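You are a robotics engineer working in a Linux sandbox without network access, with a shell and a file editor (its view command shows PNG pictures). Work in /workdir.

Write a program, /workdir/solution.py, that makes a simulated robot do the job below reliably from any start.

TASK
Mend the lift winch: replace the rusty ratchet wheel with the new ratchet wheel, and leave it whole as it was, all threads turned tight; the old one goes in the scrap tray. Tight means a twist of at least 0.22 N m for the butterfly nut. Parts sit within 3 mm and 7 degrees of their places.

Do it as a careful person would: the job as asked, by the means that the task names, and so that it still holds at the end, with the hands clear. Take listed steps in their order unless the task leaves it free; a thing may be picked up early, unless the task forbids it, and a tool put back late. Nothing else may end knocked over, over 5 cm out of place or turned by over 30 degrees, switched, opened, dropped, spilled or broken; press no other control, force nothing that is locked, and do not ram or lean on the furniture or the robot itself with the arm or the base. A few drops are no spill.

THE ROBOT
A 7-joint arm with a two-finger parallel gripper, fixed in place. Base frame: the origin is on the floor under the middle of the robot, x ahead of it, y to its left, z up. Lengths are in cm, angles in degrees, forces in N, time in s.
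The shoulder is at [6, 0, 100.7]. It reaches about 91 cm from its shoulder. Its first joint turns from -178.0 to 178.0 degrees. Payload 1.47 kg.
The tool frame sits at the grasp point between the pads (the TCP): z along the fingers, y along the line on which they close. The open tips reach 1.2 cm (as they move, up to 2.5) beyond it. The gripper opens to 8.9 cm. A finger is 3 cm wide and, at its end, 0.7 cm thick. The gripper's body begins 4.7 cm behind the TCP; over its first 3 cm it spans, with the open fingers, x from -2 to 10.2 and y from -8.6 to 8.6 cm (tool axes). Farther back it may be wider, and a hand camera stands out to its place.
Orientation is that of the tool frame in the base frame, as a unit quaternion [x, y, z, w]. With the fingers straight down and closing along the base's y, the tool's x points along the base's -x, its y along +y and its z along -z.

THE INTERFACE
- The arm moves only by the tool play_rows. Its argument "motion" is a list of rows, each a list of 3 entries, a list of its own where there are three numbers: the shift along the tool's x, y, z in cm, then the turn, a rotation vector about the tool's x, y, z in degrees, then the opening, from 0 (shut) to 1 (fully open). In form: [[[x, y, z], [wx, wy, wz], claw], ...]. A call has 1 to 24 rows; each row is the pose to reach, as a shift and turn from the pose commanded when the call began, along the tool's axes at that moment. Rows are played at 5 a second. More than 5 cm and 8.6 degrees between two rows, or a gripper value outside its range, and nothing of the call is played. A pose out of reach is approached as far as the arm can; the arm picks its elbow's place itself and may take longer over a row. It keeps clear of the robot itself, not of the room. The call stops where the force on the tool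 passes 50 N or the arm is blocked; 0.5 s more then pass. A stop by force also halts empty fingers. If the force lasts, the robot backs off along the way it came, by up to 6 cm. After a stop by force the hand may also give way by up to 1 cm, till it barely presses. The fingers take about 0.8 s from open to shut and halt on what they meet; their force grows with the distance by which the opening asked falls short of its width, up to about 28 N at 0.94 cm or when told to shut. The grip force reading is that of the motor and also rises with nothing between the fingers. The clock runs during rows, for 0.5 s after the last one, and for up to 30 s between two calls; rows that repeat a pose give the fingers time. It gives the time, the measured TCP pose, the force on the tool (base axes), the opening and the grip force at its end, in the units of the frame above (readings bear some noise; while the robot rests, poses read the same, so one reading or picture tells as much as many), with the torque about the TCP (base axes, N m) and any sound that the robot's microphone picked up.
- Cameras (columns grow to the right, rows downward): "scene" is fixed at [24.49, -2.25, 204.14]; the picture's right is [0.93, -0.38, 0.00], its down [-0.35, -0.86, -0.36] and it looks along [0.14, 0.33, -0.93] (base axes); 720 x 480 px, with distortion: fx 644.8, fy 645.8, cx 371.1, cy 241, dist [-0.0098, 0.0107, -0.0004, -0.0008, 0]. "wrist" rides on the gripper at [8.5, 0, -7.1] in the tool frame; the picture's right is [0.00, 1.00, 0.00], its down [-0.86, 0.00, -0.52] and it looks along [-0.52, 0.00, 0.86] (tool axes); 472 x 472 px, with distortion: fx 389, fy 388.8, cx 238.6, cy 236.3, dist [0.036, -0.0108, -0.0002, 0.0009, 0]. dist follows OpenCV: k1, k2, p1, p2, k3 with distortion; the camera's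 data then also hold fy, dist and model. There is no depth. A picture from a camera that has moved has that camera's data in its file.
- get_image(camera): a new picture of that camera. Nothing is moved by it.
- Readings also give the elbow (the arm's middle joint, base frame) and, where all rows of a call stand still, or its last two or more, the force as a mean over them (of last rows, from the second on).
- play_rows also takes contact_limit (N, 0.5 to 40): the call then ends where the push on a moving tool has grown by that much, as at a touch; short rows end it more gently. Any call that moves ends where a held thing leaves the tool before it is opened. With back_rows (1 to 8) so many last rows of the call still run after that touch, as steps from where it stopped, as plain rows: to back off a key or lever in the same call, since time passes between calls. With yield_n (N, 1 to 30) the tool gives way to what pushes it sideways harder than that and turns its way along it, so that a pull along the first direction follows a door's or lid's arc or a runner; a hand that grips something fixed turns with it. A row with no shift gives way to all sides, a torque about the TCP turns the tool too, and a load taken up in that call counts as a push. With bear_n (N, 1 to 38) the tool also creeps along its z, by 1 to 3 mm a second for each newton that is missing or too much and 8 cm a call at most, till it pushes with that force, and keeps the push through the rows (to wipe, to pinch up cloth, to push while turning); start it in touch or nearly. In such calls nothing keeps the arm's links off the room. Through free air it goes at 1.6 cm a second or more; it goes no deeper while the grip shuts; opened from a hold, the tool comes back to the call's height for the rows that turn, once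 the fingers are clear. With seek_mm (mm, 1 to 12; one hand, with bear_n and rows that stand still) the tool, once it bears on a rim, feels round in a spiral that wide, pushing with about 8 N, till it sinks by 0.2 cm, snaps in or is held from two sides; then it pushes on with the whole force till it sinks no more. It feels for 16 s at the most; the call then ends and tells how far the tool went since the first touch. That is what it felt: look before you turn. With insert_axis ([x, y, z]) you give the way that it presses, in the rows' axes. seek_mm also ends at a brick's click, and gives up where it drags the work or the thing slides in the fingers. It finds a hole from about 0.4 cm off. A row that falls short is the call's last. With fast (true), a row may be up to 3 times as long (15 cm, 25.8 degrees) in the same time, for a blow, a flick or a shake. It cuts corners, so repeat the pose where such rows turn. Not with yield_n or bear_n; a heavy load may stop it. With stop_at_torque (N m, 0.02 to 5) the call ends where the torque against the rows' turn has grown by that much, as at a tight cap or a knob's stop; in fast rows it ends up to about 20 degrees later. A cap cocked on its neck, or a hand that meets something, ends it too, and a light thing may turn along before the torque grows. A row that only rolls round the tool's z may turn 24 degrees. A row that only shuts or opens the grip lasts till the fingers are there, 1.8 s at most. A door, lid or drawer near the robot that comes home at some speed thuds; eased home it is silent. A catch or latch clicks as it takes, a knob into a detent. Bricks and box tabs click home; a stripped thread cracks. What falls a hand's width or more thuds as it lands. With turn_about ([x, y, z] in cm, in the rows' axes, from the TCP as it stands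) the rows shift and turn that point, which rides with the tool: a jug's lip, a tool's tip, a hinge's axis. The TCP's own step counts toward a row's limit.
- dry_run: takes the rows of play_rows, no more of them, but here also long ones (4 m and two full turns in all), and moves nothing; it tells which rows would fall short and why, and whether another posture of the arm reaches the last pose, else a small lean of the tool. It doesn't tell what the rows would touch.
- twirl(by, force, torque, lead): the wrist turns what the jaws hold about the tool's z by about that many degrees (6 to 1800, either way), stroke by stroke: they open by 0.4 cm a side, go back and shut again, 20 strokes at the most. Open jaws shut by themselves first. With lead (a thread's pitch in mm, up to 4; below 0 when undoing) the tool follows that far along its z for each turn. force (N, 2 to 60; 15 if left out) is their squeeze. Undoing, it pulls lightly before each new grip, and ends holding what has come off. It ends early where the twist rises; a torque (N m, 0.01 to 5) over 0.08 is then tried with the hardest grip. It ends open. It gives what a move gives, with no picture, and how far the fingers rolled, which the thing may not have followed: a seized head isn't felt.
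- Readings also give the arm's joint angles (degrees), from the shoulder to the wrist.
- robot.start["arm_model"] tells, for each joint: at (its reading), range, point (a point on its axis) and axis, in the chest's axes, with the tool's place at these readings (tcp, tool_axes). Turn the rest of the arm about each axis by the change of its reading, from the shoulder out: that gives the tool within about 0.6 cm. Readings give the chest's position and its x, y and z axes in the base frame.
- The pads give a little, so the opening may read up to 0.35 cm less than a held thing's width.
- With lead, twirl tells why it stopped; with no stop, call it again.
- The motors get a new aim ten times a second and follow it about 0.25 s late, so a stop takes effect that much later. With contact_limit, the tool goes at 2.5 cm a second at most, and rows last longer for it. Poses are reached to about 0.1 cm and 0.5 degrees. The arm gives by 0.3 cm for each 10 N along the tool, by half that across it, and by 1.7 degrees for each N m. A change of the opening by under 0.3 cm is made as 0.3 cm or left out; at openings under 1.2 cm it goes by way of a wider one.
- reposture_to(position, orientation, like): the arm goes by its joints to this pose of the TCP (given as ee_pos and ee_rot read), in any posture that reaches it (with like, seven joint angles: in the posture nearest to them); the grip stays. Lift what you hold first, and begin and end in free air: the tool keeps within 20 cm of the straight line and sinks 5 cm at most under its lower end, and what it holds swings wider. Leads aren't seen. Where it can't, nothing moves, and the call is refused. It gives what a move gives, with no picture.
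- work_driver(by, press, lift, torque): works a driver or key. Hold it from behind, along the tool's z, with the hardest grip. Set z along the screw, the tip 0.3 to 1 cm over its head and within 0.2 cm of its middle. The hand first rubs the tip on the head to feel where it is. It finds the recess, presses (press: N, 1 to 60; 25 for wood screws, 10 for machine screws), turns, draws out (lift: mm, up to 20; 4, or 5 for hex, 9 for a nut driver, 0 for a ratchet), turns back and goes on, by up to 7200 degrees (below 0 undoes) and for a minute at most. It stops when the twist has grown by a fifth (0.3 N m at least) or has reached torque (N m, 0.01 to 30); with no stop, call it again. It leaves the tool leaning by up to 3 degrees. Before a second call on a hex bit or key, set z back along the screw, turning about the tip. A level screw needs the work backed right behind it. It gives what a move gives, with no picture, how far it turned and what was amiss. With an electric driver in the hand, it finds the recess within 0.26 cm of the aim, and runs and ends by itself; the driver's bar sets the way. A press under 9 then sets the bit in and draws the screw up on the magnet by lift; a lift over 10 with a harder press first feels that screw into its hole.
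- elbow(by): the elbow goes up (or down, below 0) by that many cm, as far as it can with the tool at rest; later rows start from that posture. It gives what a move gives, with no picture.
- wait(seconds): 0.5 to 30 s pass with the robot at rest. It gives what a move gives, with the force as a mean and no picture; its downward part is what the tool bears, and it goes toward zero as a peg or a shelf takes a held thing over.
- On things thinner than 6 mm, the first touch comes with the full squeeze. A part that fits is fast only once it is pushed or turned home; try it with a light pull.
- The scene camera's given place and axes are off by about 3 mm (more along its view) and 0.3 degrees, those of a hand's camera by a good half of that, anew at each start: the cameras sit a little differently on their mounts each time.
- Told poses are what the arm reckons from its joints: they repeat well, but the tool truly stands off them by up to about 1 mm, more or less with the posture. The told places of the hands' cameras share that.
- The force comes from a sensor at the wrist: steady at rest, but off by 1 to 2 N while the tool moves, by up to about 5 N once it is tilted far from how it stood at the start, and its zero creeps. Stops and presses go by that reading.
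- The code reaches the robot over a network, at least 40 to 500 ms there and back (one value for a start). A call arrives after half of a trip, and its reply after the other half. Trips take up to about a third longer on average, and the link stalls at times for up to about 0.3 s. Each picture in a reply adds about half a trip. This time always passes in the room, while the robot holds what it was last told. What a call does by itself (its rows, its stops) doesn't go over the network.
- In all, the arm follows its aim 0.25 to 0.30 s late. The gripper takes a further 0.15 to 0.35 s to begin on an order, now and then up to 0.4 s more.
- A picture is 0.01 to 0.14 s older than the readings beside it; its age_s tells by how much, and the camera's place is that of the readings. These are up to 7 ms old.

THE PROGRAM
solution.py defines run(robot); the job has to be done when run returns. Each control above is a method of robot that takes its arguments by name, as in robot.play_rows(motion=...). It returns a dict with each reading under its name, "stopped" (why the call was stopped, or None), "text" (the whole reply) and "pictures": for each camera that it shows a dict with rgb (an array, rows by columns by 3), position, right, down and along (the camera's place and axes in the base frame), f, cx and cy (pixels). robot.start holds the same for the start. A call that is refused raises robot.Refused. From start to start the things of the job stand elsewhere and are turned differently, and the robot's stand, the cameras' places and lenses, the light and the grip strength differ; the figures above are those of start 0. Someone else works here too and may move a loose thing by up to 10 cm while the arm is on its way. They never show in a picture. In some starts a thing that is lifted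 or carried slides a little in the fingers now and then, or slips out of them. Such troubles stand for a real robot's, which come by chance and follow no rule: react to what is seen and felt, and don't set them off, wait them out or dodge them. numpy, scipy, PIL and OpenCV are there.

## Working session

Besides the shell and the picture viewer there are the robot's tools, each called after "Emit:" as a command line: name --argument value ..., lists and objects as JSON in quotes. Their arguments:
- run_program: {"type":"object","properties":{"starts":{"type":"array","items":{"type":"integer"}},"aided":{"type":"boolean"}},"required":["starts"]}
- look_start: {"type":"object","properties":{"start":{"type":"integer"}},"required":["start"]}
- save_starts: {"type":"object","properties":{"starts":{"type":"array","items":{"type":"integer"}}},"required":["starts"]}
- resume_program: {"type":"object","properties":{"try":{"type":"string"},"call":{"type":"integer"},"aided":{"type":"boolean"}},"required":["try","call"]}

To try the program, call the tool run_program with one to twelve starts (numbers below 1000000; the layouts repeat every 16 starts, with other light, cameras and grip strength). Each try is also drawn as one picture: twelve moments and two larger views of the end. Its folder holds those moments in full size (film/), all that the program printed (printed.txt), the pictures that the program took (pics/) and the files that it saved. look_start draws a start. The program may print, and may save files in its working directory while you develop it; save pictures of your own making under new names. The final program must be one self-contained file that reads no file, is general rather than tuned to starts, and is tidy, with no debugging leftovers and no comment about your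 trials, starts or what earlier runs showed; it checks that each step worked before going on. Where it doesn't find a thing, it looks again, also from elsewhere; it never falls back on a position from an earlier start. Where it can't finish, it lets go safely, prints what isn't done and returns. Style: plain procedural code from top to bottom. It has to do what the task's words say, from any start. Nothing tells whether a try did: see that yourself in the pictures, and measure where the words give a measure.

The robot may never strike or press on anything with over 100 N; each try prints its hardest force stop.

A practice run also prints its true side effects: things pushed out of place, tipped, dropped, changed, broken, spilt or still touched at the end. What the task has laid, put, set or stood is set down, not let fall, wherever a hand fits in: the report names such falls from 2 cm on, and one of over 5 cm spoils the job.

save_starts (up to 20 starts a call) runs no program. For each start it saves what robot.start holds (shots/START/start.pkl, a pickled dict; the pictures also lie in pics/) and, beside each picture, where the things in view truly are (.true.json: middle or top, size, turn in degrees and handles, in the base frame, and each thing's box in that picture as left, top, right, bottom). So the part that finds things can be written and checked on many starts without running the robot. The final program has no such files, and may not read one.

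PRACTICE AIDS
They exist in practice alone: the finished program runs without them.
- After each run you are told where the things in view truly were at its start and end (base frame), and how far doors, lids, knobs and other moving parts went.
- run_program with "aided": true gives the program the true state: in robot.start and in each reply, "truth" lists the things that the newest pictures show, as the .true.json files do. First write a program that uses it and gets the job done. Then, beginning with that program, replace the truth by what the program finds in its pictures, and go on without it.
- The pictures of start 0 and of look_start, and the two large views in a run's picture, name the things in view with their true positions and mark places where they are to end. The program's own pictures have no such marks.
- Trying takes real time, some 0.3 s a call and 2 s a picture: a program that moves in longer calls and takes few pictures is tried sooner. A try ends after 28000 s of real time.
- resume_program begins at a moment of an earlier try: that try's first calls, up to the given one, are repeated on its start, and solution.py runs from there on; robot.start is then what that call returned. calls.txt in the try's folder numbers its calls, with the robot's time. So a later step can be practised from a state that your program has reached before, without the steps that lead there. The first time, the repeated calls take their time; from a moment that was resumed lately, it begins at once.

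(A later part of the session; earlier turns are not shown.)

```bash
cd /workdir; wc -l solution.py dev/*.py; cat dev/job.py
```

```text
  1852 solution.py
    30 dev/checker.py
   290 dev/core.py
    49 dev/dbg.py
    36 dev/debug.py
    25 dev/drop.py
    96 dev/e1.py
    11 dev/e2.py
    67 dev/e3.py
    90 dev/e4.py
   258 dev/e5.py
    58 dev/e6.py
    18 dev/e7.py
     6 dev/ed.py
   160 dev/find.py
    34 dev/h.py
   960 dev/job.py
     8 dev/mk.py
   157 dev/models.py
     8 dev/mont.py
   249 dev/motion.py
  1852 dev/sol.py
    17 dev/summ.py
    10 dev/t10.py
    16 dev/t11.py
    13 dev/t12.py
     9 dev/t13.py
    13 dev/t14.py
    20 dev/t15.py
    14 dev/t16.py
    16 dev/t17.py
    30 dev/t18.py
    12 dev/t19.py
     7 dev/t20.py
     8 dev/t21.py
    13 dev/t22.py
    13 dev/t23.py
    24 dev/t24.py
    25 dev/t25.py
    27 dev/t26.py
    47 dev/t27.py
    18 dev/t28.py
    20 dev/t5.py
    13 dev/t8.py
    18 dev/t9.py
     5 dev/tl.py
  6722 total


# ---------------------------------------------------------------- getting to know the bench
# The table's map is a grid of cells in the winch's frame.

CELL = 0.5
GRID = (200, 120)
CELLS = lattice(CELL * np.arange(GRID[0]) - 55, CELL * np.arange(GRID[1]) - 25, [0])
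FLAT = [1, 1, 0, 0, 0, 8]  # how far a guessed pose may be off, for a thing that stands on the table
FREE = [1, 1, 1, 8, 8, 8]  # the same for one that lies any way up


def cells_of(job, points):
    """The rows and columns of the table's map under some points."""
    index = np.round((at(inv(job.winch), points) - CELLS[0])[..., :2] / CELL).astype(int)
    return tuple(np.moveaxis(np.clip(index, 0, np.array(GRID) - 1), -1, 0))


def grown(mask, by):
    size = 2 * round(by / CELL) + 1
    return cv2.dilate(mask.astype(np.uint8), cv2.getStructuringElement(cv2.MORPH_ELLIPSE, (size, size))) > 0


def filled(mask):
    """The convex hull of a mask."""
    if not mask.any():
        return mask
    return cv2.fillConvexPoly(np.zeros(GRID, np.uint8), cv2.convexHull(cv2.findNonZero(mask.astype(np.uint8))), 1) > 0


def cells_under(job, points):
    mask = np.zeros(GRID, bool)
    mask[cells_of(job, points)] = True
    return filled(mask)


def cells_showing(job, view, colour):
    cells = at(job.winch, CELLS)
    near = np.linalg.norm(cells - view['camera'][:3, 3], axis=1) < view['focal'][0] / 3.5
    return (near & (shows(view, colour, cells) > 0)).reshape(GRID)


def look(job):
    """A picture from the hand's camera. What it shows of the bare table goes into the map."""
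    picture = job.robot.get_image(camera='wrist')['pictures']['wrist']
    job.view = make_view(picture, job.fix, moved(fingers(job.reading['opening']), tool_now(job))['solids'])
    #DBG log_look(job, picture)
    if job.tint is not None:
        paint(job.view, job.tint)
        job.table |= cells_showing(job, job.view, 'table') & ~job.behind
    return job.view


def find_winch(job, whole):
    """Finds the winch roughly, in the scene camera or from around the robot, and then from right above."""
    heights = np.arange(job.aim[2, 3] - 56, job.aim[2, 3] - 14, 2)
    home = raised(job.aim, 3)
    for swing in (0, 40, -40, 80, -80, 0):
        turn = np.clip(bearing(home) + swing, -100, 100) - bearing(home)
        glide(job, way(job, job.aim, pose(SHOULDER, turn) @ pose(-SHOULDER) @ home), WIDEST)
        frame, merit = spot_winch(make_view(job.robot.get_image(camera='scene')['pictures']['scene']), whole, heights)
        if merit < 0.45:
            frame, merit = spot_winch(look(job), whole, heights)
        #DBG print('rough winch', show(frame), merit)
        if merit > 0.45:
            over = frame @ hand([0, 0, 32], 90)
            for goal in (raised(over, max(job.aim[2, 3] - over[2, 3], 0)), over):
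                glide(job, way(job, job.aim, in_reach(goal)))
            raise_elbow(job)
            frame, merit = spot_winch(look(job), whole, frame[2, 3] + np.arange(-8, 9, 2), frame)
            #DBG print('near winch', show(frame), merit)
            if merit > 0.5:
                job.winch = frame
                return
    raise Trouble("the winch can't be seen")


def measure_winch(job, whole, views, height_slack):
    """Fits the winch and the camera's place on the hand to views from all round the spindle."""
    for reaches in ((10, 7, 5, 3), (4, 2.5, 1.5, 1.5)):
        job.winch, edges = fit(views, whole.shape, job.winch, [1, 1, height_slack, 0, 0, 3], reaches,
                               camera_slack=[0.3, 0.3, 0.3, 0.5, 0.5, 0.5])
    job.fix = inv(views[0]['told']) @ views[0]['camera']
    #DBG print('winch', show(job.winch), edges, 'fix', show(job.fix))
    if edges < 0.4:
        raise Trouble("the winch can't be measured")
    for part in job.things:
        if part.mounted:
            part.frame = job.winch @ part.seat


def shift_winch(job, shift):
    """Corrects the place of the winch and of all that is on it."""
    job.winch = pose(shift) @ job.winch
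    for part in job.things:
        if part.mounted:
            part.frame = pose(shift) @ part.frame


def map_bench(job, views):
    """Maps the bare table, and the card that leans back behind the winch."""
    job.tint = tint_beside(views, job.winch)
    paper = np.zeros(GRID, bool)
    for view in views:
        paint(view, job.tint)
        job.table |= cells_showing(job, view, 'table')
        paper |= cells_showing(job, view, 'paper')
    paper &= ~job.table & (CELLS[:, 1] > 8).reshape(GRID)
    count, labels, sizes, _ = cv2.connectedComponentsWithStats(paper.astype(np.uint8))
    card = filled(np.isin(labels, [k for k in range(1, count) if sizes[k, cv2.CC_STAT_AREA] * CELL ** 2 > 40]))
    depth = CELL * np.cumsum(card, axis=1)
    job.behind = grown(depth > 0, 0.5)
    job.table &= ~job.behind
    points = (CELLS + np.outer(np.minimum(2 * depth, 27), Z)).reshape(*GRID, 3)
    job.card = at(job.winch, points[::3][card[::3] & (depth[::3] < 16)])
    #DBG log_map(job, 'map', card)


def survey(job):
    """Finds and measures the winch, maps the bench, and finds the new wheel and the tray."""
    whole = make_winch([job.guard, job.crank, job.guard_nut, job.crank_nut])
    find_winch(job, whole)
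    views = []
    for heading, height in ((225, 30), (180, 19), (90, 19), (0, 19), (-45, 30)):
        glide(job, way(job, job.aim, in_reach(job.winch @ hand([0, 0, height], heading))))
        views.append(look(job))
    measure_winch(job, whole, views, 1)
    map_bench(job, views)
    read_wings(job, job.crank_nut, views)
    feel_height(job, job.crank_nut)
    measure_winch(job, whole, views, 0)
    for nut in (job.crank_nut, job.guard_nut):
        read_wings(job, nut, views)
    for loose in (job.new_wheel, job.tray):
        frame, merit = max((find_upright(job, view, loose) for view in views), key=merit_of)
        #DBG print(loose.name, show(frame), merit)
        loose.frame, loose.last_seen = frame if merit > 0.6 else None, job.winch[:3, 3]
        if loose.frame is None:
            hunt(job, loose)


def feel_height(job, nut):
    """Touches a seated nut's hub, which tells the winch's height."""
    touches = [nut.frame @ hand([0, 0, NUT_TOUCH], heading) for heading in (0, 180)]
    touch = touches[handiest(job, touches, 1.3, nut)]
    travel(job, raised(touch, 2.2), 1.3)
    if not creep(job, raised(touch, -1.2), 3.5, 0.15) or abs(job.aim[2, 3] - touch[2, 3]) > 1.1:
        raise Trouble("the winch isn't as high as it looks")
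    #DBG print('felt', tool_now(job)[2, 3] - touch[2, 3])
    shift_winch(job, (tool_now(job) - touch)[2, 3] * Z)
    glide(job, [raised(job.aim, 1.5)])


def read_wings(job, nut, views, rise=0.0):
    """Measures how a nut stands on its thread, and tells whether it's there."""
    seat = raised(job.winch @ nut.seat, rise)
    frame, edges = max((fit(views, nut.shape, seat @ pose(yaw=yaw), [0.05, 0.05, 0.3, 0, 0, 10], (4, 2.5, 1.5))
                        for yaw in range(0, 180, 12)), key=merit_of)
    #DBG print('read wings', nut.name, show(inv(seat) @ frame), round(edges, 2))
    nut.frame = pose(seat[:3, 3], yaw_of(frame))
    return edges > 0.35


# ---------------------------------------------------------------- choosing a grip
# A grip is the tool's pose in the part's frame, the part's width between the pads and the way by which
# the hand backs out. It is plain if the part can be put on the winch in it.

TILTS = np.array([hand([0, 0, 0], 0, pitch) @ pose(roll=roll)
                  for pitch in range(-65, 26, 5) for roll in range(-45, 46, 15)])


def best_tilt(part, held, width):
    """How best to set a held part down: the hand's tilt, how far the part stays over the table when the
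    fingers touch it first, and a cost that counts this and the lean that is left."""
    level_out = part.upright @ inv(held)
    tilts = np.vstack([[pose(yaw=-yaw_of(level_out)) @ level_out], TILTS])
    ups = tilts[:, 2, :3].T
    heights, lowest = hand_corners(width) @ ups, (at(held, part.body) @ ups).min(axis=0)
    gaps = np.maximum(lowest - heights[:16].min(axis=0), 0)
    leans = np.degrees(np.arccos(np.clip(level_out[2, :3] @ ups, -1, 1)))
    teetering = 15 * (leans > 38) + 12 * ((leans > 66) & (leans < 87)) + 25 * np.abs(ups[1]) * (leans > 66)
    costs = leans + teetering + 8 * gaps
    costs += 200 * ((gaps > 1.4) | (heights[16:].min(axis=0) < lowest - gaps - 0.05))
    return tilts[costs.argmin()], gaps[costs.argmin()], costs.min()


def jaw_poses(part, middle, axis):
    """Ways to aim the hand at a point of a part so that it closes about along an axis, each with its swing off it."""
    for across in np.outer((1, -1), part.frame[:3, :3] @ axis):
        slope = np.degrees(np.arcsin(np.clip(across[2], -1, 1)))
        heading = np.degrees(np.arctan2(across[1], across[0])) + 90
        rolls = [roll for roll in sorted({np.clip(-round(slope, -1), -40, 40), 0}) if abs(roll + slope) <= 25]
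        for swing, pitch, roll in lattice((0, -18, 18, -36, 36), (-45, -35, -25, -12, 0, 12, 25, 33), rolls):
            jaws = pose(at(part.frame, middle), heading + swing, roll=roll) @ hand([0, 0, 0], 0, pitch)
            if overreach(jaws @ pose(-2 * Z)) <= 0:
                yield jaws, abs(swing)


def pinches(job, part):
    """The ways in which the pads could close on a part as it lies: cost, tool pose and width."""
    for middle, axis, width in part.pinches:
        corners, tip, flimsy = hand_corners(width), tip_depth(width), width < 0.35
        for jaws, swing in jaw_poses(part, middle, axis):
            for aside, _, depth in lattice((-1.1, -0.7, 0, 0.7, 1.1), [0], (0.3, 0.45, 0.7, 1.2)):
                tool = jaws @ pose([aside, 0, depth - tip])
                held, room = inv(tool) @ part.frame, at(tool, corners)[:, 2].min() - job.winch[2, 3]
                x, y, z = at(held, part.body).T
                between = (np.abs(x) < 1.7) & (np.abs(y) < width / 2 + 3) & (z < tip + 0.1)
                bulge = abs(np.abs(y[between]).max(initial=0) - width / 2)
                if room > -0.1 and bulge < 0.45 and z.min() > -4:
                    hold = 20 * min(1.5 - abs(aside), depth, 0.8) - 10 * bulge - 1.5 * swing - 30 * flimsy
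                    strain = 0.1 * (180 - lean_of(tool)) + 0.3 * max(abs(wrist_turn(tool)) - 140, 0)
                    yield max(best_tilt(part, held, width)[2], 10) + strain - hold - 20 * min(room, 0.2), tool, width


def has_missed(job, tool):
    """Whether the fingers have already missed a part in much the same pose."""
    return any(shift < 1.3 and angle < 20 for shift, angle in (apart(tool, miss) for miss in job.misses))


def best_pinch(job, part):
    """The grip by which a part that lies askew, hemmed in or far off is best taken to stand it up, if any."""
    points, solids, body = obstacles(job, part), solids_of(known(job, part)), at(part.frame, part.body)
    for cost, tool, width in sorted(pinches(job, part), key=lambda pinch: pinch[0]):
        corners = at(tool, np.vstack([hand_corners(width), hand_corners(width + ROOM)]))
        boxes, jaws = hand_boxes(width + ROOM, width), hand_boxes(width + ROOM, width + ROOM)
        if has_missed(job, tool) or clearance(points, tool, boxes) < 0.05 or inside(corners, solids).any():
            continue
        for back in (unit(Z - tool[2, 1] * tool[:3, 1]), -tool[:3, 2]):
            path = [(pose(min(far, 6) * back + max(far - 6, 0) * Z) @ tool, 0.08 * min(far, 6)) for far in range(1, 14)]
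            if all(clearance(points, step, boxes) > room and clearance(body, step, jaws) > 0.2 for step, room in path):
                #DBG print('pinch', part.name, show(tool), width, 'in hand', at(inv(tool) @ part.frame, part.middle).round(2), np.round(best_tilt(part, inv(tool) @ part.frame, width)[1:], 1), round(cost), back)
                return SimpleNamespace(tool=inv(part.frame) @ tool, width=width, back=back, plain=False)
    #DBG print('pinch', part.name, 'none')
    return None


def choose_grip(job, part):
    """Settles on a plain grip if the part stands upright within reach and with room round it,
    else on a pinch, or on none."""
    tools = [part.frame @ grip for grip in part.grips]
    best = handiest(job, tools, part.width + ROOM, part)
    part.grip = SimpleNamespace(tool=part.grips[best], width=part.width, back=Z, plain=True)
    upright = min(lean_of(part.frame), lean_of(part.frame @ inv(part.upright))) < 12
    roomy = clearance(obstacles(job, part), tools[best], hand_boxes(part.width + ROOM, part.width)) > 0.1
    easy = upright and roomy and overreach(raised(tools[best], 2)) < 0.5 and not has_missed(job, tools[best])
    if part.pinches and not part.mounted and not easy:
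        part.grip = best_pinch(job, part)


# ---------------------------------------------------------------- finding loose things

def known(job, but):
    """The shapes, poses and colours of all the things that have been found, but for one."""
    out = [(job.base, job.winch, 'blue')] + [(t.shape, t.frame, t.spots[0][0]) for t in others(job, but)]
    return out + ([(job.load.shape, tool_now(job) @ job.load.held, job.load.spots[0][0])] if job.load else [])


def solids_of(things):
    return [planes for shape, frame, _ in things for planes in moved(shape, frame)['solids']]


def unclaimed(job, loose, places):
    """Which of the places aren't taken by another thing of the same kind."""
    twins = [at(t.frame, t.middle) for t in others(job, loose) if t.size == loose.size]
    return np.all([np.linalg.norm(places - twin, axis=-1) > 1.8 for twin in twins + [SHOULDER]], axis=0)


def vetted(job, loose, found):
    return found if found[0] is not None and unclaimed(job, loose, at(found[0], loose.middle)) else (None, 0.0)


def find_upright(job, view, loose):
    """Searches one view for a thing that stands on the table."""
    off_winch = np.any(np.abs(CELLS) > [8.5, 6, 0], axis=1)
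    places = at(job.winch, CELLS[(grown(job.table, 1 + 0.7 * loose.size) & ~job.behind).ravel() & off_winch])
    places = places[unclaimed(job, loose, places)]
    return vetted(job, loose, search_upright([view], loose, places, FLAT, known(job, loose)))


def find_askew(job, views, loose, guesses):
    """Searches several views for a thing that lies any way up, on the table, on the winch or near the guesses."""
< truncated lines 330-683 >
...b.aim[2, 3] - turned[2, 3], 2), brief(job), truth_of(job, nut))
    if not held:
        play(job, roll_rows(job.aim, abs(wrap(yaw_of(start) - yaw_of(turned))), 12, 0))
    return held


def feel_in(job, part, seat):
    """Lowers the part in the hand onto its seat, a nut onto its thread, and tells whether it has gone on.
    Where it catches, it follows the side push or tries a little to one side."""
    tries = [radius * spin(angle * Z) @ X for radius, step in ((0.1, 90), (0.19, 45)) for angle in range(0, 360, step)]
    centre = shift = np.zeros(3)
    glide(job, way(job, job.aim, raised(seat @ inv(part.held), part.entry + 1.0), 2))
    job.free_force = np.array(job.reading['wrist_force'])
    for attempt in range(24):
        goal = pose(shift) @ seat @ inv(part.held)
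        creep(job, raised(goal, min(job.aim[2, 3] - goal[2, 3] + 0.3, part.entry + 0.9)), 15, 0.3)
        creep(job, raised(goal, -0.4), 4 if part.threaded else 7, 0.3)
        gap, push = tool_now(job)[2, 3] - goal[2, 3], side_push(job)
        #DBG print('feel', part.name, attempt, shift.round(2), round(gap, 2), 'err', (tool_now(job) - goal)[:2, 3].round(2), brief(job), truth_of(job, part))
        if part.threaded:
            if (gap < 0.15 or attempt % 5 == 4) and thread_takes(job, part):
                return True
        else:
            if gap > 0.15 and attempt % 4 == 0:
                measure_load(job, look(job))
                gap = (tool_now(job) @ part.held)[2, 3] - seat[2, 3]
            if gap < 0.15:
                return True
        if np.linalg.norm(push) > 1.3:
            shift = shift + push * np.clip(0.022, 0.05 / np.linalg.norm(push), 0.1 / np.linalg.norm(push))
            centre = shift if gap < part.entry - 0.3 else centre
        elif tries:
            shift = centre + job.winch[:3, :3] @ tries.pop(0)
        else:
            break
    return not part.threaded and gap < part.entry - 1.0


def put_on(job, part):
    """Brings the part in the hand over its seat, lowers it there and lets go. A nut is started on its thread."""
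    seats = [job.winch @ part.seat @ pose(yaw=turn) for turn in range(0, 360, part.period)]
    seat = seats[handiest(job, [seat @ inv(part.held) for seat in seats], part.width + ROOM)]
    if part.threaded:
        seat = pose(at(seat, THREAD * Z), bearing(seat) + 70 + yaw_of(part.held))
    over = raised(seat, part.clear + 1.2)
    travel(job, back_door(job, over @ inv(part.held)))
    doubtful = not measure_load(job, look(job)) and not part.regripped
    if doubtful or lean_of(seat @ inv(part.held) @ inv(job.aim)) > 15:
        part.regripped = True
        park(job, part)
        raise Lost(f"the {part.name} doesn't sit well in the fingers")
    glide(job, way(job, job.aim, over @ inv(part.held), 1.8))
    if not feel_in(job, part, seat):
        creep(job, raised(job.aim, 2), 15)
        park(job, part)
        raise Lost(f"the {part.name} doesn't go on")
    part.frame = pose(seat[:3, 3], yaw_of(job.aim @ part.held))
    job.load, part.mounted, part.fallen = None, True, False
    set_opening(job, 1.3 if part.threaded else part.width + ROOM)


def check_seated(job, part):
    """Looks whether a part sits on its seat. Height shows poorly from above, so a higher pose must fit better."""
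    part.frame = pose((job.winch @ part.seat)[:3, 3], yaw_of(part.frame))
    glide(job, way(job, job.aim, raised(job.aim, 7), 3.5))
    view, cover = look(job), moved(job.base, job.winch)['solids']
    fits = [fit([view], part.shape, raised(part.frame, rise), [0.1, 0.1, 0.5, 2, 2, 3], cover=cover)
            for rise in (0, 0.5, 1.0, 1.8)]
    frame, edges = max(fits, key=lambda found: merit_of(found) - 0.25 * min(apart(found[0], part.frame)[0], 0.5))
    #DBG print('seated', part.name, show(inv(part.frame) @ frame), round(edges, 2), truth_of(job, part))
    shift, angle = apart(frame, part.frame)
    if edges < 0.4 or shift > 0.45 or angle > 5:
        lose(part, fallen=True)
        raise Lost(f"the {part.name} isn't on its seat")


# ---------------------------------------------------------------- the butterfly nuts

NUT_TOUCH = 3.62  # the TCP's height over a nut's foot when the finger tips touch its hub
THREAD = 0.76  # how far a nut rises from its seat until it comes off
PITCH = 0.125
PAD = 3.0  # a finger's width
TIGHT = 0.4  # the 0.22 N m asked for, and a margin for the wrist's reading


def roll_rows(tool, angle, step, opening):
    """Rows that turn the hand about the upright by an angle, anticlockwise from above."""
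    count = max(int(np.ceil(abs(angle) / step)), 1)
    return [(tool @ pose(yaw=-a), opening) for a in np.linspace(0, angle, count + 1)[1:]]


def turn_left(job, sense):
    """How far the wrist has still to go in a stroke."""
    return 90 - sense * wrist_turn(job.aim)


def rise_of(job, nut):
    return nut.frame[2, 3] - (job.winch @ nut.seat)[2, 3]


def grip_wings(job, nut, sense):
    """Lets go, winds the wrist back and grips the wings anew, just over the hub."""
    for _ in range(3):
        heading = bearing(nut.frame) + sense * (wrap(sense * (yaw_of(nut.frame) - bearing(nut.frame)) + 50, 180) - 50)
        goal = hand(nut.frame[:3, 3] + (NUT_TOUCH + 0.13) * Z, heading)
        rows = []
        if apart(job.aim, goal)[0] > 0.5 or lean_of(job.aim) < 179:
            set_opening(job, 1.3)
            travel(job, raised(goal, 1.6), 1.3)
        else:
            up = hand(goal[:3, 3] + 1.4 * Z, yaw_of(job.aim))
            rows = [(job.aim, 1.3), (up, 1.3)]
            rows += roll_rows(up, heading - bearing(up) - wrist_turn(up), 23.9, 1.3)
        if job.reading['elbow'][2] < job.elbow_top - 2.5:
            play(job, rows)
            raise_elbow(job)
            job.elbow_top, rows = job.reading['elbow'][2], []
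        stopped = play(job, rows + [(raised(goal, 1.4), 1.3), (raised(goal, 0.5), 1.3), (goal, 1.3), (goal, 0)])
        push = job.reading['wrist_force'][2] - job.free_force[2]
        #DBG print('wings', nut.name, round(rise_of(job, nut), 2), nut.frame[:2, 3].round(2), brief(job))
        if not stopped and abs(job.reading['opening'] - nut.width) < 0.2 and push < 14:
            if push > 3:
                nut.frame = raised(nut.frame, 0.03 * push)
                play(job, [(raised(goal, 0.03 * push), 0)])
            return
        set_opening(job, 2.2)
        glide(job, way(job, job.aim, raised(goal, 6), 3))
        if not read_wings(job, nut, [look(job)], rise_of(job, nut)):
            break
    lose(nut, fallen=True)
    raise Lost(f"the {nut.name} isn't on its thread")


def turn_nut(job, nut, angle, step, **options):
    """Turns the gripped nut, anticlockwise from above, and follows its thread. Tells whether it was stopped.
    In a long stroke the nut draws the hand round its true axis, which corrects the winch's place."""
    before, start = yaw_of(job.aim), tool_now(job)
    stopped = play(job, roll_rows(job.aim, angle, step, 0), **options)
    turned = angle + wrap(yaw_of(job.aim) - before - angle)
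    rise = np.clip(rise_of(job, nut) + PITCH * turned / 360, 0, THREAD + 0.1)
    if abs(turned) > 150 and rise < THREAD - 0.05:
        shift_winch(job, 0.6 * ((start + tool_now(job)) / 2 - nut.frame)[:3, 3] * [1, 1, 0])
    nut.frame = pose(at(job.winch @ nut.seat, rise * Z), yaw_of(job.aim))
    return stopped


def start_strokes(job, nut):
    """Brings the open fingers over a nut; gives the torque that the wrist reads with nothing to turn."""
    if apart(job.aim, nut.frame)[0] > 5:
        travel(job, hand(nut.frame[:3, 3] + (NUT_TOUCH + 1.8) * Z, yaw_of(job.aim)), 1.3)
    job.free_force, torque = rest(job)
    job.elbow_top = job.reading['elbow'][2]
    return torque[2]


def unscrew(job, nut):
    """Turns a nut up its thread until it lifts off, and keeps hold of it. One that has only just
    caught on the thread is first run in a little, or it would jam."""
    start_strokes(job, nut)
    if rise_of(job, nut) > THREAD - 0.25:
        grip_wings(job, nut, -1)
        turn_nut(job, nut, -100, 9, stop_at_torque=0.12)
    for stroke in range(24):
        grip_wings(job, nut, 1)
        if stroke == 0:
            turn_nut(job, nut, 36, 6)
        turn_nut(job, nut, turn_left(job, 1), 23.9, stop_at_torque=0.3)
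        gripped = job.aim
        if rise_of(job, nut) > THREAD - 0.05 and not creep(job, raised(gripped, 0.9), 4, 0.15):
            job.load, nut.mounted, nut.held = nut, False, centred(nut, inv(gripped) @ nut.frame)
            return
    raise Trouble(f"the {nut.name} doesn't come off")


def snug_up(job, nut, zero):
    """Turns on in small steps until the nut has its full twist, or is tight and prises the pads apart.
    Tells whether it has got that far within the wrist's range."""
    for _ in range(round(min(turn_left(job, -1) + 55, 75) / 1.5)):
        prised = job.reading['opening'] - nut.width
        enough = TIGHT if prised > 0.35 else nut.twist
        #DBG print('snug', round(job.reading['torque'][2] - zero, 2), round(yaw_of(tool_now(job)), 1), round(prised, 2), end='; ')
        if job.reading['torque'][2] - zero > enough and rest(job)[1][2] - zero > enough:
            #DBG print(brief(job), truth_of(job, nut))
            nut.frame = nut.frame @ pose(yaw=np.degrees(prised / PAD))
            return True
        turn_nut(job, nut, -1.5, 1.5)
    return False


def tighten(job, nut):
    """Turns a nut down its thread until it's tight."""
    zero = start_strokes(job, nut)
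    for _ in range(22):
        grip_wings(job, nut, -1)
        near = rise_of(job, nut) < 0.16
        stopped = turn_nut(job, nut, -turn_left(job, -1), 9 if near else 23.9, stop_at_torque=0.12 if near else 0.25)
        seating = (stopped and near) or abs(job.reading['torque'][2] - zero) > 0.09
        if seating and snug_up(job, nut, zero):
            set_opening(job, 1.3)
            return
    raise Trouble(f"the {nut.name} doesn't get tight")


# ---------------------------------------------------------------- the job

def locate(job, part):
    """Finds a part anew, unless it's on its seat, and settles how to grip it."""
    ease_arm(job)
    if not part.mounted:
        hunt(job, part)
        note_seat(job, part)
    if part.mounted:
        choose_grip(job, part)


def take(job, part):
    """Takes a part from the bench, or from the winch and off it."""
    if part.grip is None:
        push_free(job, part)
    aloft = part.grip.plain and part.frame[2, 3] > job.winch[2, 3] + 3
    if part.mounted and part.threaded:
        unscrew(job, part)
    else:
        close_on(job, part)
        lift(job, part, job.winch[2, 3] + 10.5 - part.frame[2, 3] if aloft else 2 if part.grip.plain else 5.5)
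    if aloft:
        glide(job, way(job, job.aim, back_door(job, job.aim), 1.8))


def put_aside(job, part):
    """Whether a part lies where it can stay."""
    if part is job.rusty_wheel:
        return in_tray(job, part) and not (part.dropped and part.grip)
    room = bench_room(job, part)[0][cells_of(job, at(part.frame, part.body))].min()
    return room > 2 and not part.fallen and part.grip and part.grip.plain


def remove(job, part):
    """Takes a part off the winch: the rusty wheel goes into the tray, the others onto the table."""
    locate(job, part)
    if not put_aside(job, part):
        take(job, part)
        (scrap if part is job.rusty_wheel else park)(job, part)


def install(job, part):
    """Puts a part onto the winch; a nut is turned tight. A part that has to be pinched is first stood up."""
    locate(job, part)
    if not part.mounted:
        take(job, part)
        if not part.grip.plain:
            park(job, part)
            raise Lost(f'the {part.name} had to be stood up first')
        put_on(job, part)
    if part.threaded:
        tighten(job, part)
    check_seated(job, part)


def see_through(job, step, part):
    """Does a step, and begins it anew where the part gets away. Where the part lies hemmed in, the winch's
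    topmost part comes off to make room, and goes back on if the winch is being built up."""
    for _ in range(20):
        try:
            return step(job, part)
        except Lost as why:
            print(f'Beginning the step anew: {why}.')
        except Hemmed as why:
            top = next((other for other in job.things if other.mounted), None)
            if top is None:
                raise
            print(f'Taking the {top.name} off, since {why}.')
            for other in (top, part):
                see_through(job, remove, other)
            if step is install:
                see_through(job, install, top)
    raise Trouble(f'the {part.name} keeps getting away')


def withdraw(job):
    """Lays down what the hand still holds and takes the hand clear."""
    try:
        if job.load and not job.load.mounted:
            park(job, job.load)
    except (Trouble, Lost, job.robot.Refused):
        if job.load:
            job.load = None
            creep(job, raised(job.aim, -20), 4, 0.5)
    job.load = None
    set_opening(job, min(job.reading['opening'] + ROOM, WIDEST))
    if job.winch is not None:
        clear = in_reach(raised(job.aim, max(job.winch[2, 3] + 28 - job.aim[2, 3], 0)))
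        play(job, [(tool, job.opening) for tool in way(job, job.aim, clear)])


def new_job(robot):
    job = SimpleNamespace(robot=robot, reading=robot.start, opening=robot.start['opening'], load=None, misses=[],
                          fix=np.eye(4), tint=None, table=np.zeros(GRID, bool), card=np.zeros((0, 3)),
                          winch=None, base=base_shape(), crank=make_crank(), guard=make_guard(), tray=make_tray(),
                          rusty_wheel=make_wheel('rusty wheel', 'rust'), new_wheel=make_wheel('new wheel', 'grey'),
                          crank_nut=make_nut("crank's nut", [0, 0, 8.8], TIGHT),
                          guard_nut=make_nut("guard's nut", [4.6, 0, 5.9], 2 * TIGHT))
    job.aim = tool_now(job)
    job.things = [job.crank_nut, job.crank, job.guard_nut, job.guard, job.rusty_wheel, job.new_wheel, job.tray]
    for part in job.things[:5]:
        part.mounted = True
    return job


def run(robot):
    job = new_job(robot)
    steps = [(remove, part) for part in (job.crank_nut, job.crank, job.guard_nut, job.guard, job.rusty_wheel)]
    steps += [(install, part) for part in (job.new_wheel, job.guard, job.guard_nut, job.crank, job.crank_nut)]
    try:
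        survey(job)
        while steps:
            #DBG print('=====', steps[0][0].__name__, steps[0][1].name, job.reading['time'])
            see_through(job, *steps[0])
            steps.pop(0)
        print('The new wheel is in, the rusty one is in the tray, and both nuts are tight.')
    except (Trouble, robot.Refused) as why:
        #DBG traceback.print_exc(file=LOG)
        left = ', '.join(f'{step.__name__} the {part.name}' for step, part in steps)
        print(f'Stopped: {why}. Not done: {left}.')
    withdraw(job)
```

```bash
cd /workdir; grep -h "^seated.*nut" runs/034_*/log.txt | cut -c1-150; echo; grep -n "anew\|^pinch\|=====\|hunt\|park" runs/034_start171/log.txt | cut -c1-200 | head -80; cat runs/034_start171/printed.txt | tail -20
```

```text
seated guard's nut [-0.   -0.06 -0.03] ypr [ 0.5 -0.2  0.5] 0.81 
seated crank's nut [-0.02 -0.06  0.1 ] ypr [ 1.8 -0.2  0.6] 0.87 
seated guard's nut [-0.02 -0.09  0.08] ypr [ 1.  -0.4  0.8] 0.85 
seated crank's nut [ 0.02 -0.01 -0.18] ypr [2.  0.1 0.3] 0.81 
seated guard's nut [-0.01  0.01  0.19] ypr [ 0.9 -0.1  0. ] 0.77 
seated crank's nut [-0.01  0.05  0.11] ypr [ 1.8 -0.2 -0.2] 0.85 
seated guard's nut [-0.01 -0.09 -0.02] ypr [ 0.9 -0.2  0.5] 0.82 
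seated crank's nut [ 0.02  0.06 -0.14] ypr [ 0.7  0.2 -0.1] 0.82 
seated guard's nut [0.   0.06 0.03] ypr [ 0.8 -0.1 -0.4] 0.82 
seated crank's nut [-0.   -0.03  0.21] ypr [0.9 0.3 0.2] 0.82 
seated guard's nut [-0.    0.04  0.06] ypr [ 0.3 -0.2 -0.2] 0.73 
seated crank's nut [0.02 0.01 0.32] ypr [1.2 0.3 0.2] 0.88 
seated guard's nut [ 0.   -0.02 -0.06] ypr [ 1.2 -0.1  0.1] 0.76 
seated crank's nut [ 0.01  0.09 -0.03] ypr [ 1.7  0.2 -0.3] 0.8 
seated guard's nut [ 0.01 -0.05 -0.12] ypr [ 0.6 -0.1  0.2] 0.74 
seated crank's nut [0.03 0.06 0.22] ypr [ 1.3  0.  -0.2] 0.77 
seated guard's nut [ 0.    0.03 -0.07] ypr [ 0.8 -0.2 -0.3] 0.77 
seated crank's nut [-0.01  0.04  0.09] ypr [ 1.2  0.  -0.4] 0.88 
seated guard's nut [-0.02 -0.06  0.08] ypr [ 0.9 -0.5  0.2] 0.79 
seated crank's nut [-0.02 -0.03  0.21] ypr [ 1.5 -0.2  0.3] 0.81 
seated guard's nut [ 0.02 -0.05  0.26] ypr [0.9 0.  0.1] 0.85 
seated crank's nut [ 0.01 -0.11  0.01] ypr [0.9 0.3 0.4] 0.88 
seated guard's nut [ 0.01 -0.08  0.23] ypr [ 0.5 -0.1  0.2] 0.74 
seated crank's nut [-0.03 -0.02  0.21] ypr [ 0.8 -0.3  0.5] 0.89 

17:===== remove crank's nut 38.8
34:===== remove crank 164.7
40:===== remove guard's nut 188.4
57:===== remove ratchet guard 315.1
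60:Beginning the step anew: the ratchet guard slipped out of the fingers.
62:hunt ratchet guard [52.88 48.79 74.05] ypr [-32.7   0.    0. ] 0.72 
64:hunt ratchet guard [53.52 48.41 74.05] ypr [-32.6   0.    0. ] 0.59 
66:hunt ratchet guard [53.52 48.44 74.05] ypr [-32.6   0.    0. ] 0.83 
68:pinch ratchet guard [54.56 47.75 76.62] ypr [147.5  33.  180. ] 5.81 in hand [1.12 0.   2.12] [  0.  102.1] 93 [-0. -0.  1.]
76:===== remove rusty wheel 390.3
85:===== install new wheel 426.4
94:===== install ratchet guard 457.9
96:hunt ratchet guard [28.81 65.43 74.05] ypr [-45.4   0.    0. ] 0.81 
98:hunt ratchet guard [28.9  65.34 74.05] ypr [-45.6   0.    0. ] 0.8 
100:hunt ratchet guard [29.39 64.82 74.05] ypr [-45.3   0.    0. ] 0.8 
102:pinch ratchet guard [29.99 64.24 77.01] ypr [-45.4  33.  180. ] 5.81 in hand [ 1.55 -0.01  2.35] [  0. 102.] 93 [0. 0. 1.]
110:Beginning the step anew: the ratchet guard had to be stood up first.
113:hunt ratchet guard [20.86 64.27 74.05] ypr [159.7   0.    0. ] 0.77 
115:hunt ratchet guard [18.24 65.24 74.05] ypr [-20.3   0.    0. ] 0.77 
117:hunt ratchet guard [21.51 64.05 74.05] ypr [159.6   0.    0. ] 0.72 
119:pinch ratchet guard [19.43 64.81 77.02] ypr [159.7  33.  180. ] 5.81 in hand [1.55 0.01 2.35] [  0.  102.1] 93 [-0. -0.  1.]
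127:Beginning the step anew: the ratchet guard had to be stood up first.
129:hunt ratchet guard [14.65 62.78 74.05] ypr [167.8   0.    0. ] 0.82 
131:hunt ratchet guard [15.04 62.71 74.05] ypr [167.8   0.    0. ] 0.78 
133:hunt ratchet guard [15.19 62.67 74.05] ypr [167.7   0.    0. ] 0.76 
135:pinch ratchet guard [13.08 63.13 77.  ] ypr [-12.2  33.  180. ] 5.81 in hand [ 1.52 -0.    2.37] [  0. 102.] 93 [0. 0. 1.]
143:Beginning the step anew: the ratchet guard had to be stood up first.
146:hunt ratchet guard [13.32 62.65 74.05] ypr [-28.9   0.    0. ] 0.34 
148:hunt ratchet guard [12.42 58.24 74.05] ypr [83.  0.  0.] 0.25 
150:hunt ratchet guard [14.33 61.69 74.05] ypr [147.5   0.    0. ] 0.33 
152:pinch ratchet guard [12.58 62.42 81.83] ypr [173.  25. 180.] 5.81 in hand [1.13 0.01 2.97] [0. 5.] -7 [-0. -0.  1.]
160:Beginning the step anew: the ratchet guard had to be stood up first.
166:Beginning the step anew: the ratchet guard slipped out of the fingers.
168:hunt ratchet guard [15.71 60.37 74.05] ypr [171.1   0.    0. ] 0.95 
170:hunt ratchet guard [15.73 60.37 74.05] ypr [171.2   0.    0. ] 0.96 
172:hunt ratchet guard [15.75 60.34 74.05] ypr [171.1   0.    0. ] 0.98 
182:===== install guard's nut 755.5
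208:===== install crank 929.0
232:===== install crank's nut 999.0
The new wheel is in, the rusty one is in the tray, and both nuts are tight.
```

View /workdir/runs/034_start171/film.png

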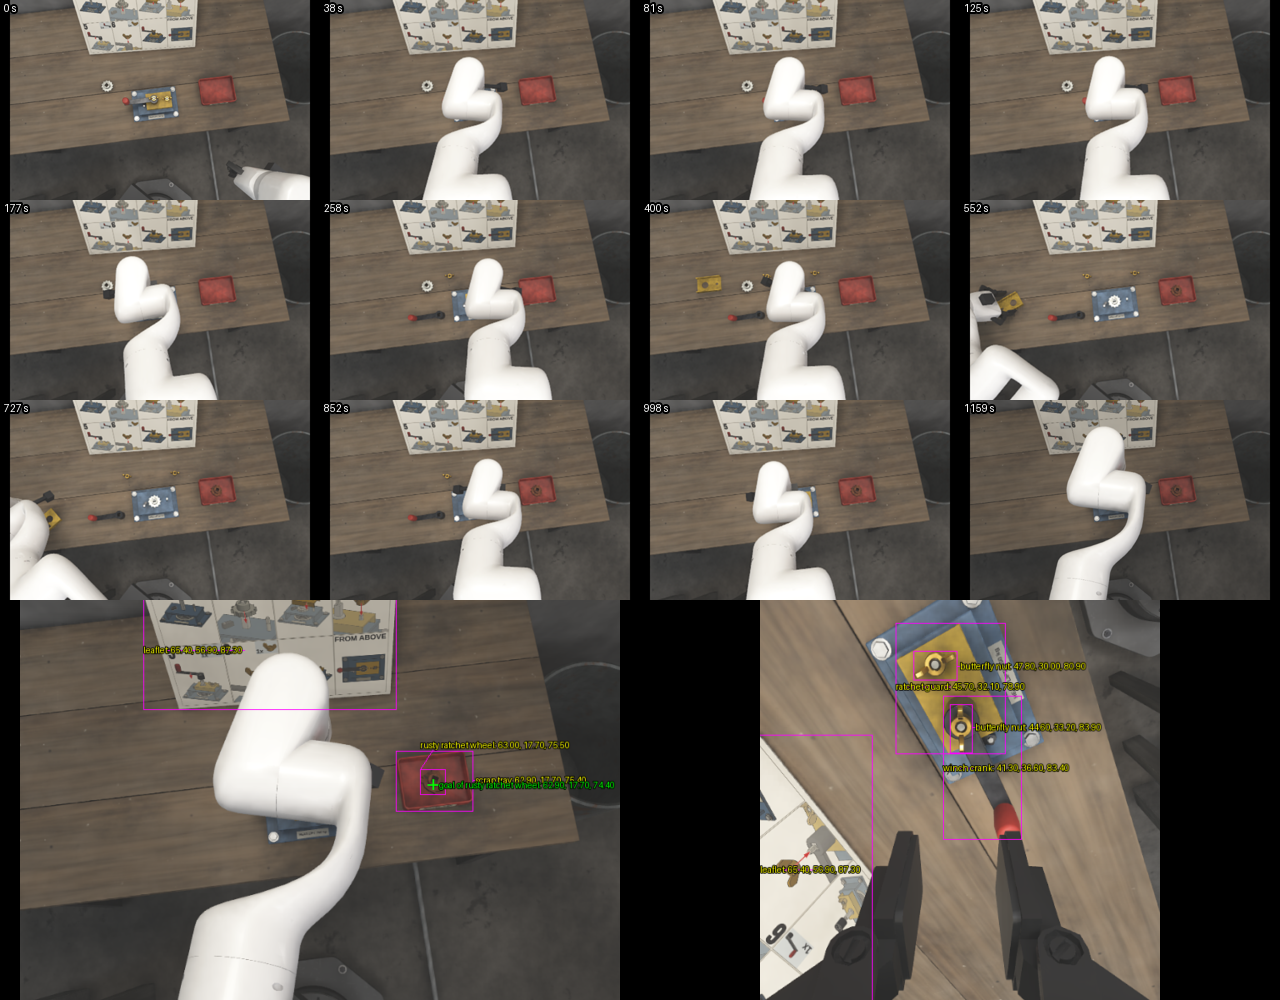

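```bash
cd /workdir; sed -n 57,182p runs/034_start171/log.txt | cut -c1-260
```

```text
===== remove ratchet guard 315.1
draw ratchet guard t=325.4 p=[45.71,32.12,80.49] yaw=134.9 F=[0.0,0.0,0.8] T=[0.03,-0.03,-0.02] op=5.79 j=[14,23,27,118,-16,42,-85]
   !! 331.5 stopped in row 6: the held thing left the tool; the commanded pose is now the measured one
Beginning the step anew: the ratchet guard slipped out of the fingers.
   [v10] t=335.2
hunt ratchet guard [52.88 48.79 74.05] ypr [-32.7   0.    0. ] 0.72 
   [v11] t=341.1
hunt ratchet guard [53.52 48.41 74.05] ypr [-32.6   0.    0. ] 0.59 
   [v12] t=345.6
hunt ratchet guard [53.52 48.44 74.05] ypr [-32.6   0.    0. ] 0.83 
askew ratchet guard [53.38 48.5  75.98] ypr [ -32.5   -0.1 -180. ] 0.9 
pinch ratchet guard [54.56 47.75 76.62] ypr [147.5  33.  180. ] 5.81 in hand [1.12 0.   2.12] [  0.  102.1] 93 [-0. -0.  1.]
   [v13] t=363.2
close ratchet guard 4 [53.42 48.43 76.08] ypr [ -32.3    1.8 -179.9] 0.87 
draw ratchet guard t=374.6 p=[54.6,47.68,76.69] yaw=147.5 F=[-0.1,0.6,0.5] T=[-0.01,-0.04,0.02] op=5.79 j=[54,55,-2,72,-36,56,-73]
   [v14] t=383.8
held ratchet guard was [ 1.51 -0.   -0.2 ] ypr [-180.   -32.8    0. ] now [ 1.48  0.08 -0.15] ypr [180. -31.   0.] 0.81 
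still free 0 0
lay ratchet guard True -0.0805574545511405 
===== remove rusty wheel 390.3
eased [17.3, 63.0, 42.3, 84.5, 33.5, 49.7, -117.4] t=396.1 p=[35.69,58.41,98.12] yaw=134.5 F=[-0.4,0.1,0.4] T=[-0.01,-0.05,0.0] op=7.35 j=[62,40,2,57,-1,82,-71]
draw rusty wheel t=405.1 p=[44.57,33.26,81.53] yaw=105.0 F=[-0.7,0.1,0.6] T=[-0.05,-0.02,0.0] op=2.31 j=[49,20,-8,119,4,42,-67]
   [v15] t=415.7
close scrap tray 0 [62.95 17.78 74.05] ypr [-45.2   0.    0. ] 0.75 
lay rusty wheel True 0.005654854290455091 
   [v16] t=426.4
close scrap tray 0 [62.95 17.76 74.05] ypr [-45.1   0.    0. ] 0.84 
scrapped True 1.0
===== install new wheel 426.4
   [v17] t=430.6
close new wheel 0 [38.72 52.02 74.05] ypr [174.3   0.    0. ] 0.89 
draw new wheel t=437.8 p=[38.78,52.03,77.48] yaw=129.2 F=[-0.1,0.9,0.8] T=[-0.11,0.01,0.0] op=2.4 j=[57,41,1,91,-1,48,-71]
   [v18] t=443.8
held new wheel was [ 0.03 -0.    3.38] ypr [-45.1   0.  180. ] now [0.08 0.   3.38] ypr [-45.1   0.  180. ] 0.71 
feel new wheel 0 [0. 0. 0.] 0.06 err [0.   0.07] t=455.0 p=[44.58,33.25,81.49] yaw=89.7 F=[-0.2,0.6,0.8] T=[-0.01,-0.02,-0.01] op=2.4 j=[49,20,-8,119,4,42,-52] 
   [v19] t=457.9
seated new wheel [ 0.03 -0.03  0.03] ypr [-0.   0.3  0.5] 0.87 
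===== install ratchet guard 457.9
   [v20] t=461.1
hunt ratchet guard [28.81 65.43 74.05] ypr [-45.4   0.    0. ] 0.81 
   [v21] t=465.4
hunt ratchet guard [28.9  65.34 74.05] ypr [-45.6   0.    0. ] 0.8 
   [v22] t=469.9
hunt ratchet guard [29.39 64.82 74.05] ypr [-45.3   0.    0. ] 0.8 
askew ratchet guard [28.86 65.37 75.94] ypr [ -45.4    0.  -179.5] 0.95 
pinch ratchet guard [29.99 64.24 77.01] ypr [-45.4  33.  180. ] 5.81 in hand [ 1.55 -0.01  2.35] [  0. 102.] 93 [0. 0. 1.]
   [v23] t=481.8
close ratchet guard 4 [28.85 65.38 75.95] ypr [ -45.4   -0.4 -179.7] 0.92 
draw ratchet guard t=491.7 p=[30.08,64.22,77.06] yaw=-45.4 F=[0.5,1.2,2.3] T=[0.03,-0.04,-0.01] op=5.79 j=[66,52,-6,78,49,51,76]
   [v24] t=506.7
held ratchet guard was [-0.84  0.01  1.78] ypr [-0.  32.9  0.5] now [-0.78  0.04  1.8 ] ypr [ 0.7 32.5  0.5] 0.81 
still free 0 0
lay ratchet guard True -0.00824662572864554 
Beginning the step anew: the ratchet guard had to be stood up first.
eased [28.2, 78.1, 52.5, 60.8, 6.3, 71.1, -108.3] t=519.6 p=[26.79,62.0,98.13] yaw=159.9 F=[-0.5,0.3,0.6] T=[-0.04,-0.07,-0.01] op=7.44 j=[70,40,2,58,-2,83,-88]
   [v25] t=521.4
hunt ratchet guard [20.86 64.27 74.05] ypr [159.7   0.    0. ] 0.77 
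   [v26] t=525.9
hunt ratchet guard [18.24 65.24 74.05] ypr [-20.3   0.    0. ] 0.77 
   [v27] t=530.4
hunt ratchet guard [21.51 64.05 74.05] ypr [159.6   0.    0. ] 0.72 
askew ratchet guard [20.92 64.25 75.96] ypr [159.7   0.1 179.4] 0.91 
pinch ratchet guard [19.43 64.81 77.02] ypr [159.7  33.  180. ] 5.81 in hand [1.55 0.01 2.35] [  0.  102.1] 93 [-0. -0.  1.]
   [v28] t=545.6
close ratchet guard 4 [20.92 64.24 75.96] ypr [159.5   0.  179.7] 0.91 
draw ratchet guard t=555.8 p=[19.41,64.91,77.03] yaw=159.5 F=[-0.3,0.5,0.7] T=[-0.08,-0.06,-0.02] op=5.79 j=[92,64,-8,55,-25,75,-62]
   [v29] t=564.5
held ratchet guard was [-0.79 -0.01  1.82] ypr [ 0.  32.8 -0.6] now [-0.95  0.1   1.82] ypr [-0.5 32.8 -0.6] 0.87 
still free 0 0
lay ratchet guard True -0.03895735437913572 
Beginning the step anew: the ratchet guard had to be stood up first.
   [v30] t=575.7
hunt ratchet guard [14.65 62.78 74.05] ypr [167.8   0.    0. ] 0.82 
   [v31] t=580.3
hunt ratchet guard [15.04 62.71 74.05] ypr [167.8   0.    0. ] 0.78 
   [v32] t=584.9
hunt ratchet guard [15.19 62.67 74.05] ypr [167.7   0.    0. ] 0.76 
askew ratchet guard [14.64 62.78 75.93] ypr [167.8  -0.  179.7] 0.93 
pinch ratchet guard [13.08 63.13 77.  ] ypr [-12.2  33.  180. ] 5.81 in hand [ 1.52 -0.    2.37] [  0. 102.] 93 [0. 0. 1.]
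   [v33] t=594.9
close ratchet guard 4 [14.65 62.78 75.94] ypr [167.8  -0.  179.8] 0.92 
draw ratchet guard t=604.8 p=[13.05,63.19,76.99] yaw=-12.4 F=[-1.0,0.6,1.1] T=[-0.08,-0.2,0.03] op=5.79 j=[76,49,-3,82,42,59,61]
   [v34] t=619.1
held ratchet guard was [ 1.93  0.01 -0.03] ypr [180.  -33.   -0.3] now [ 1.82 -0.05  0.08] ypr [-179.5  -32.7   -0.3] 0.72 
still free 0 0
lay ratchet guard True -0.23289622719686065 
Beginning the step anew: the ratchet guard had to be stood up first.
eased [38.0, 69.6, 45.7, 69.4, 10.8, 69.9, -112.8] t=631.6 p=[15.55,61.99,98.05] yaw=173.6 F=[0.0,0.4,0.7] T=[-0.05,-0.01,-0.02] op=7.44 j=[79,32,3,71,-2,77,-92]
   [v35] t=633.6
hunt ratchet guard [13.32 62.65 74.05] ypr [-28.9   0.    0. ] 0.34 
   [v36] t=638.3
hunt ratchet guard [12.42 58.24 74.05] ypr [83.  0.  0.] 0.25 
   [v37] t=643.0
hunt ratchet guard [14.33 61.69 74.05] ypr [147.5   0.    0. ] 0.33 
askew ratchet guard [14.55 62.18 80.28] ypr [ 75.9  89.8 -97.2] 0.92 
pinch ratchet guard [12.58 62.42 81.83] ypr [173.  25. 180.] 5.81 in hand [1.13 0.01 2.97] [0. 5.] -7 [-0. -0.  1.]
   [v38] t=660.7
close ratchet guard 4 [14.54 62.2  80.27] ypr [130.1  89.8 -42.8] 0.93 
draw ratchet guard t=670.6 p=[12.56,62.43,81.8] yaw=172.8 F=[-0.5,0.8,0.8] T=[-0.06,-0.02,-0.03] op=5.79 j=[86,44,9,80,-34,65,-63]
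   [v39] t=677.8
held ratchet guard was [-1.15  0.    2.24] ypr [  0.5 -64.7 179.6] now [-1.27  0.07  2.24] ypr [  0.2 -64.5 179.6] 1.0 
still free 0 0
lay ratchet guard True -0.07565784499846018 
Beginning the step anew: the ratchet guard had to be stood up first.
eased [40.1, 69.1, 36.1, 68.0, 21.4, 75.3, -121.8] t=690.0 p=[17.22,59.82,98.11] yaw=174.0 F=[-0.5,0.3,0.5] T=[-0.04,-0.07,-0.01] op=7.35 j=[77,28,3,78,-1,75,-94]
   [v40] t=692.3
close ratchet guard 0 [15.6  60.09 74.05] ypr [173.9   0.    0. ] 0.98 
draw ratchet guard t=699.9 p=[14.05,60.31,76.5] yaw=173.9 F=[-0.4,0.4,0.7] T=[-0.05,-0.02,-0.03] op=5.79 j=[80,41,4,93,-3,46,-90]
   !! 703.6 stopped in row 4: the held thing left the tool; the commanded pose is now the measured one
Beginning the step anew: the ratchet guard slipped out of the fingers.
   [v41] t=707.7
hunt ratchet guard [15.71 60.37 74.05] ypr [171.1   0.    0. ] 0.95 
   [v42] t=712.1
hunt ratchet guard [15.73 60.37 74.05] ypr [171.2   0.    0. ] 0.96 
   [v43] t=716.7
hunt ratchet guard [15.75 60.34 74.05] ypr [171.1   0.    0. ] 0.98 
askew ratchet guard [15.72 60.37 74.  ] ypr [171.1  -0.1  -0.3] 0.97 
   [v44] t=726.7
close ratchet guard 0 [15.69 60.36 74.05] ypr [171.1   0.    0. ] 0.99 
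draw ratchet guard t=734.3 p=[14.09,60.61,76.52] yaw=-8.9 F=[-0.4,0.1,0.7] T=[0.04,-0.08,0.0] op=5.79 j=[87,42,-6,92,5,46,88]
   [v45] t=743.0
held ratchet guard was [ 1.62 -0.    2.44] ypr [180.    0.1 180. ] now [1.69 0.02 2.44] ypr [-179.9    0.1  180. ] 0.94 
feel ratchet guard 0 [0. 0. 0.] 0.04 err [-0.03  0.02] t=752.7 p=[45.75,32.08,80.56] yaw=135.0 F=[-0.1,0.3,0.8] T=[-0.01,0.01,-0.01] op=5.79 j=[31,21,8,119,-4,41,-93] 
   [v46] t=755.5
seated ratchet guard [-0.05  0.03  0.02] ypr [-0.1 -0.2 -0. ] 0.95 
===== install guard's nut 755.5
```

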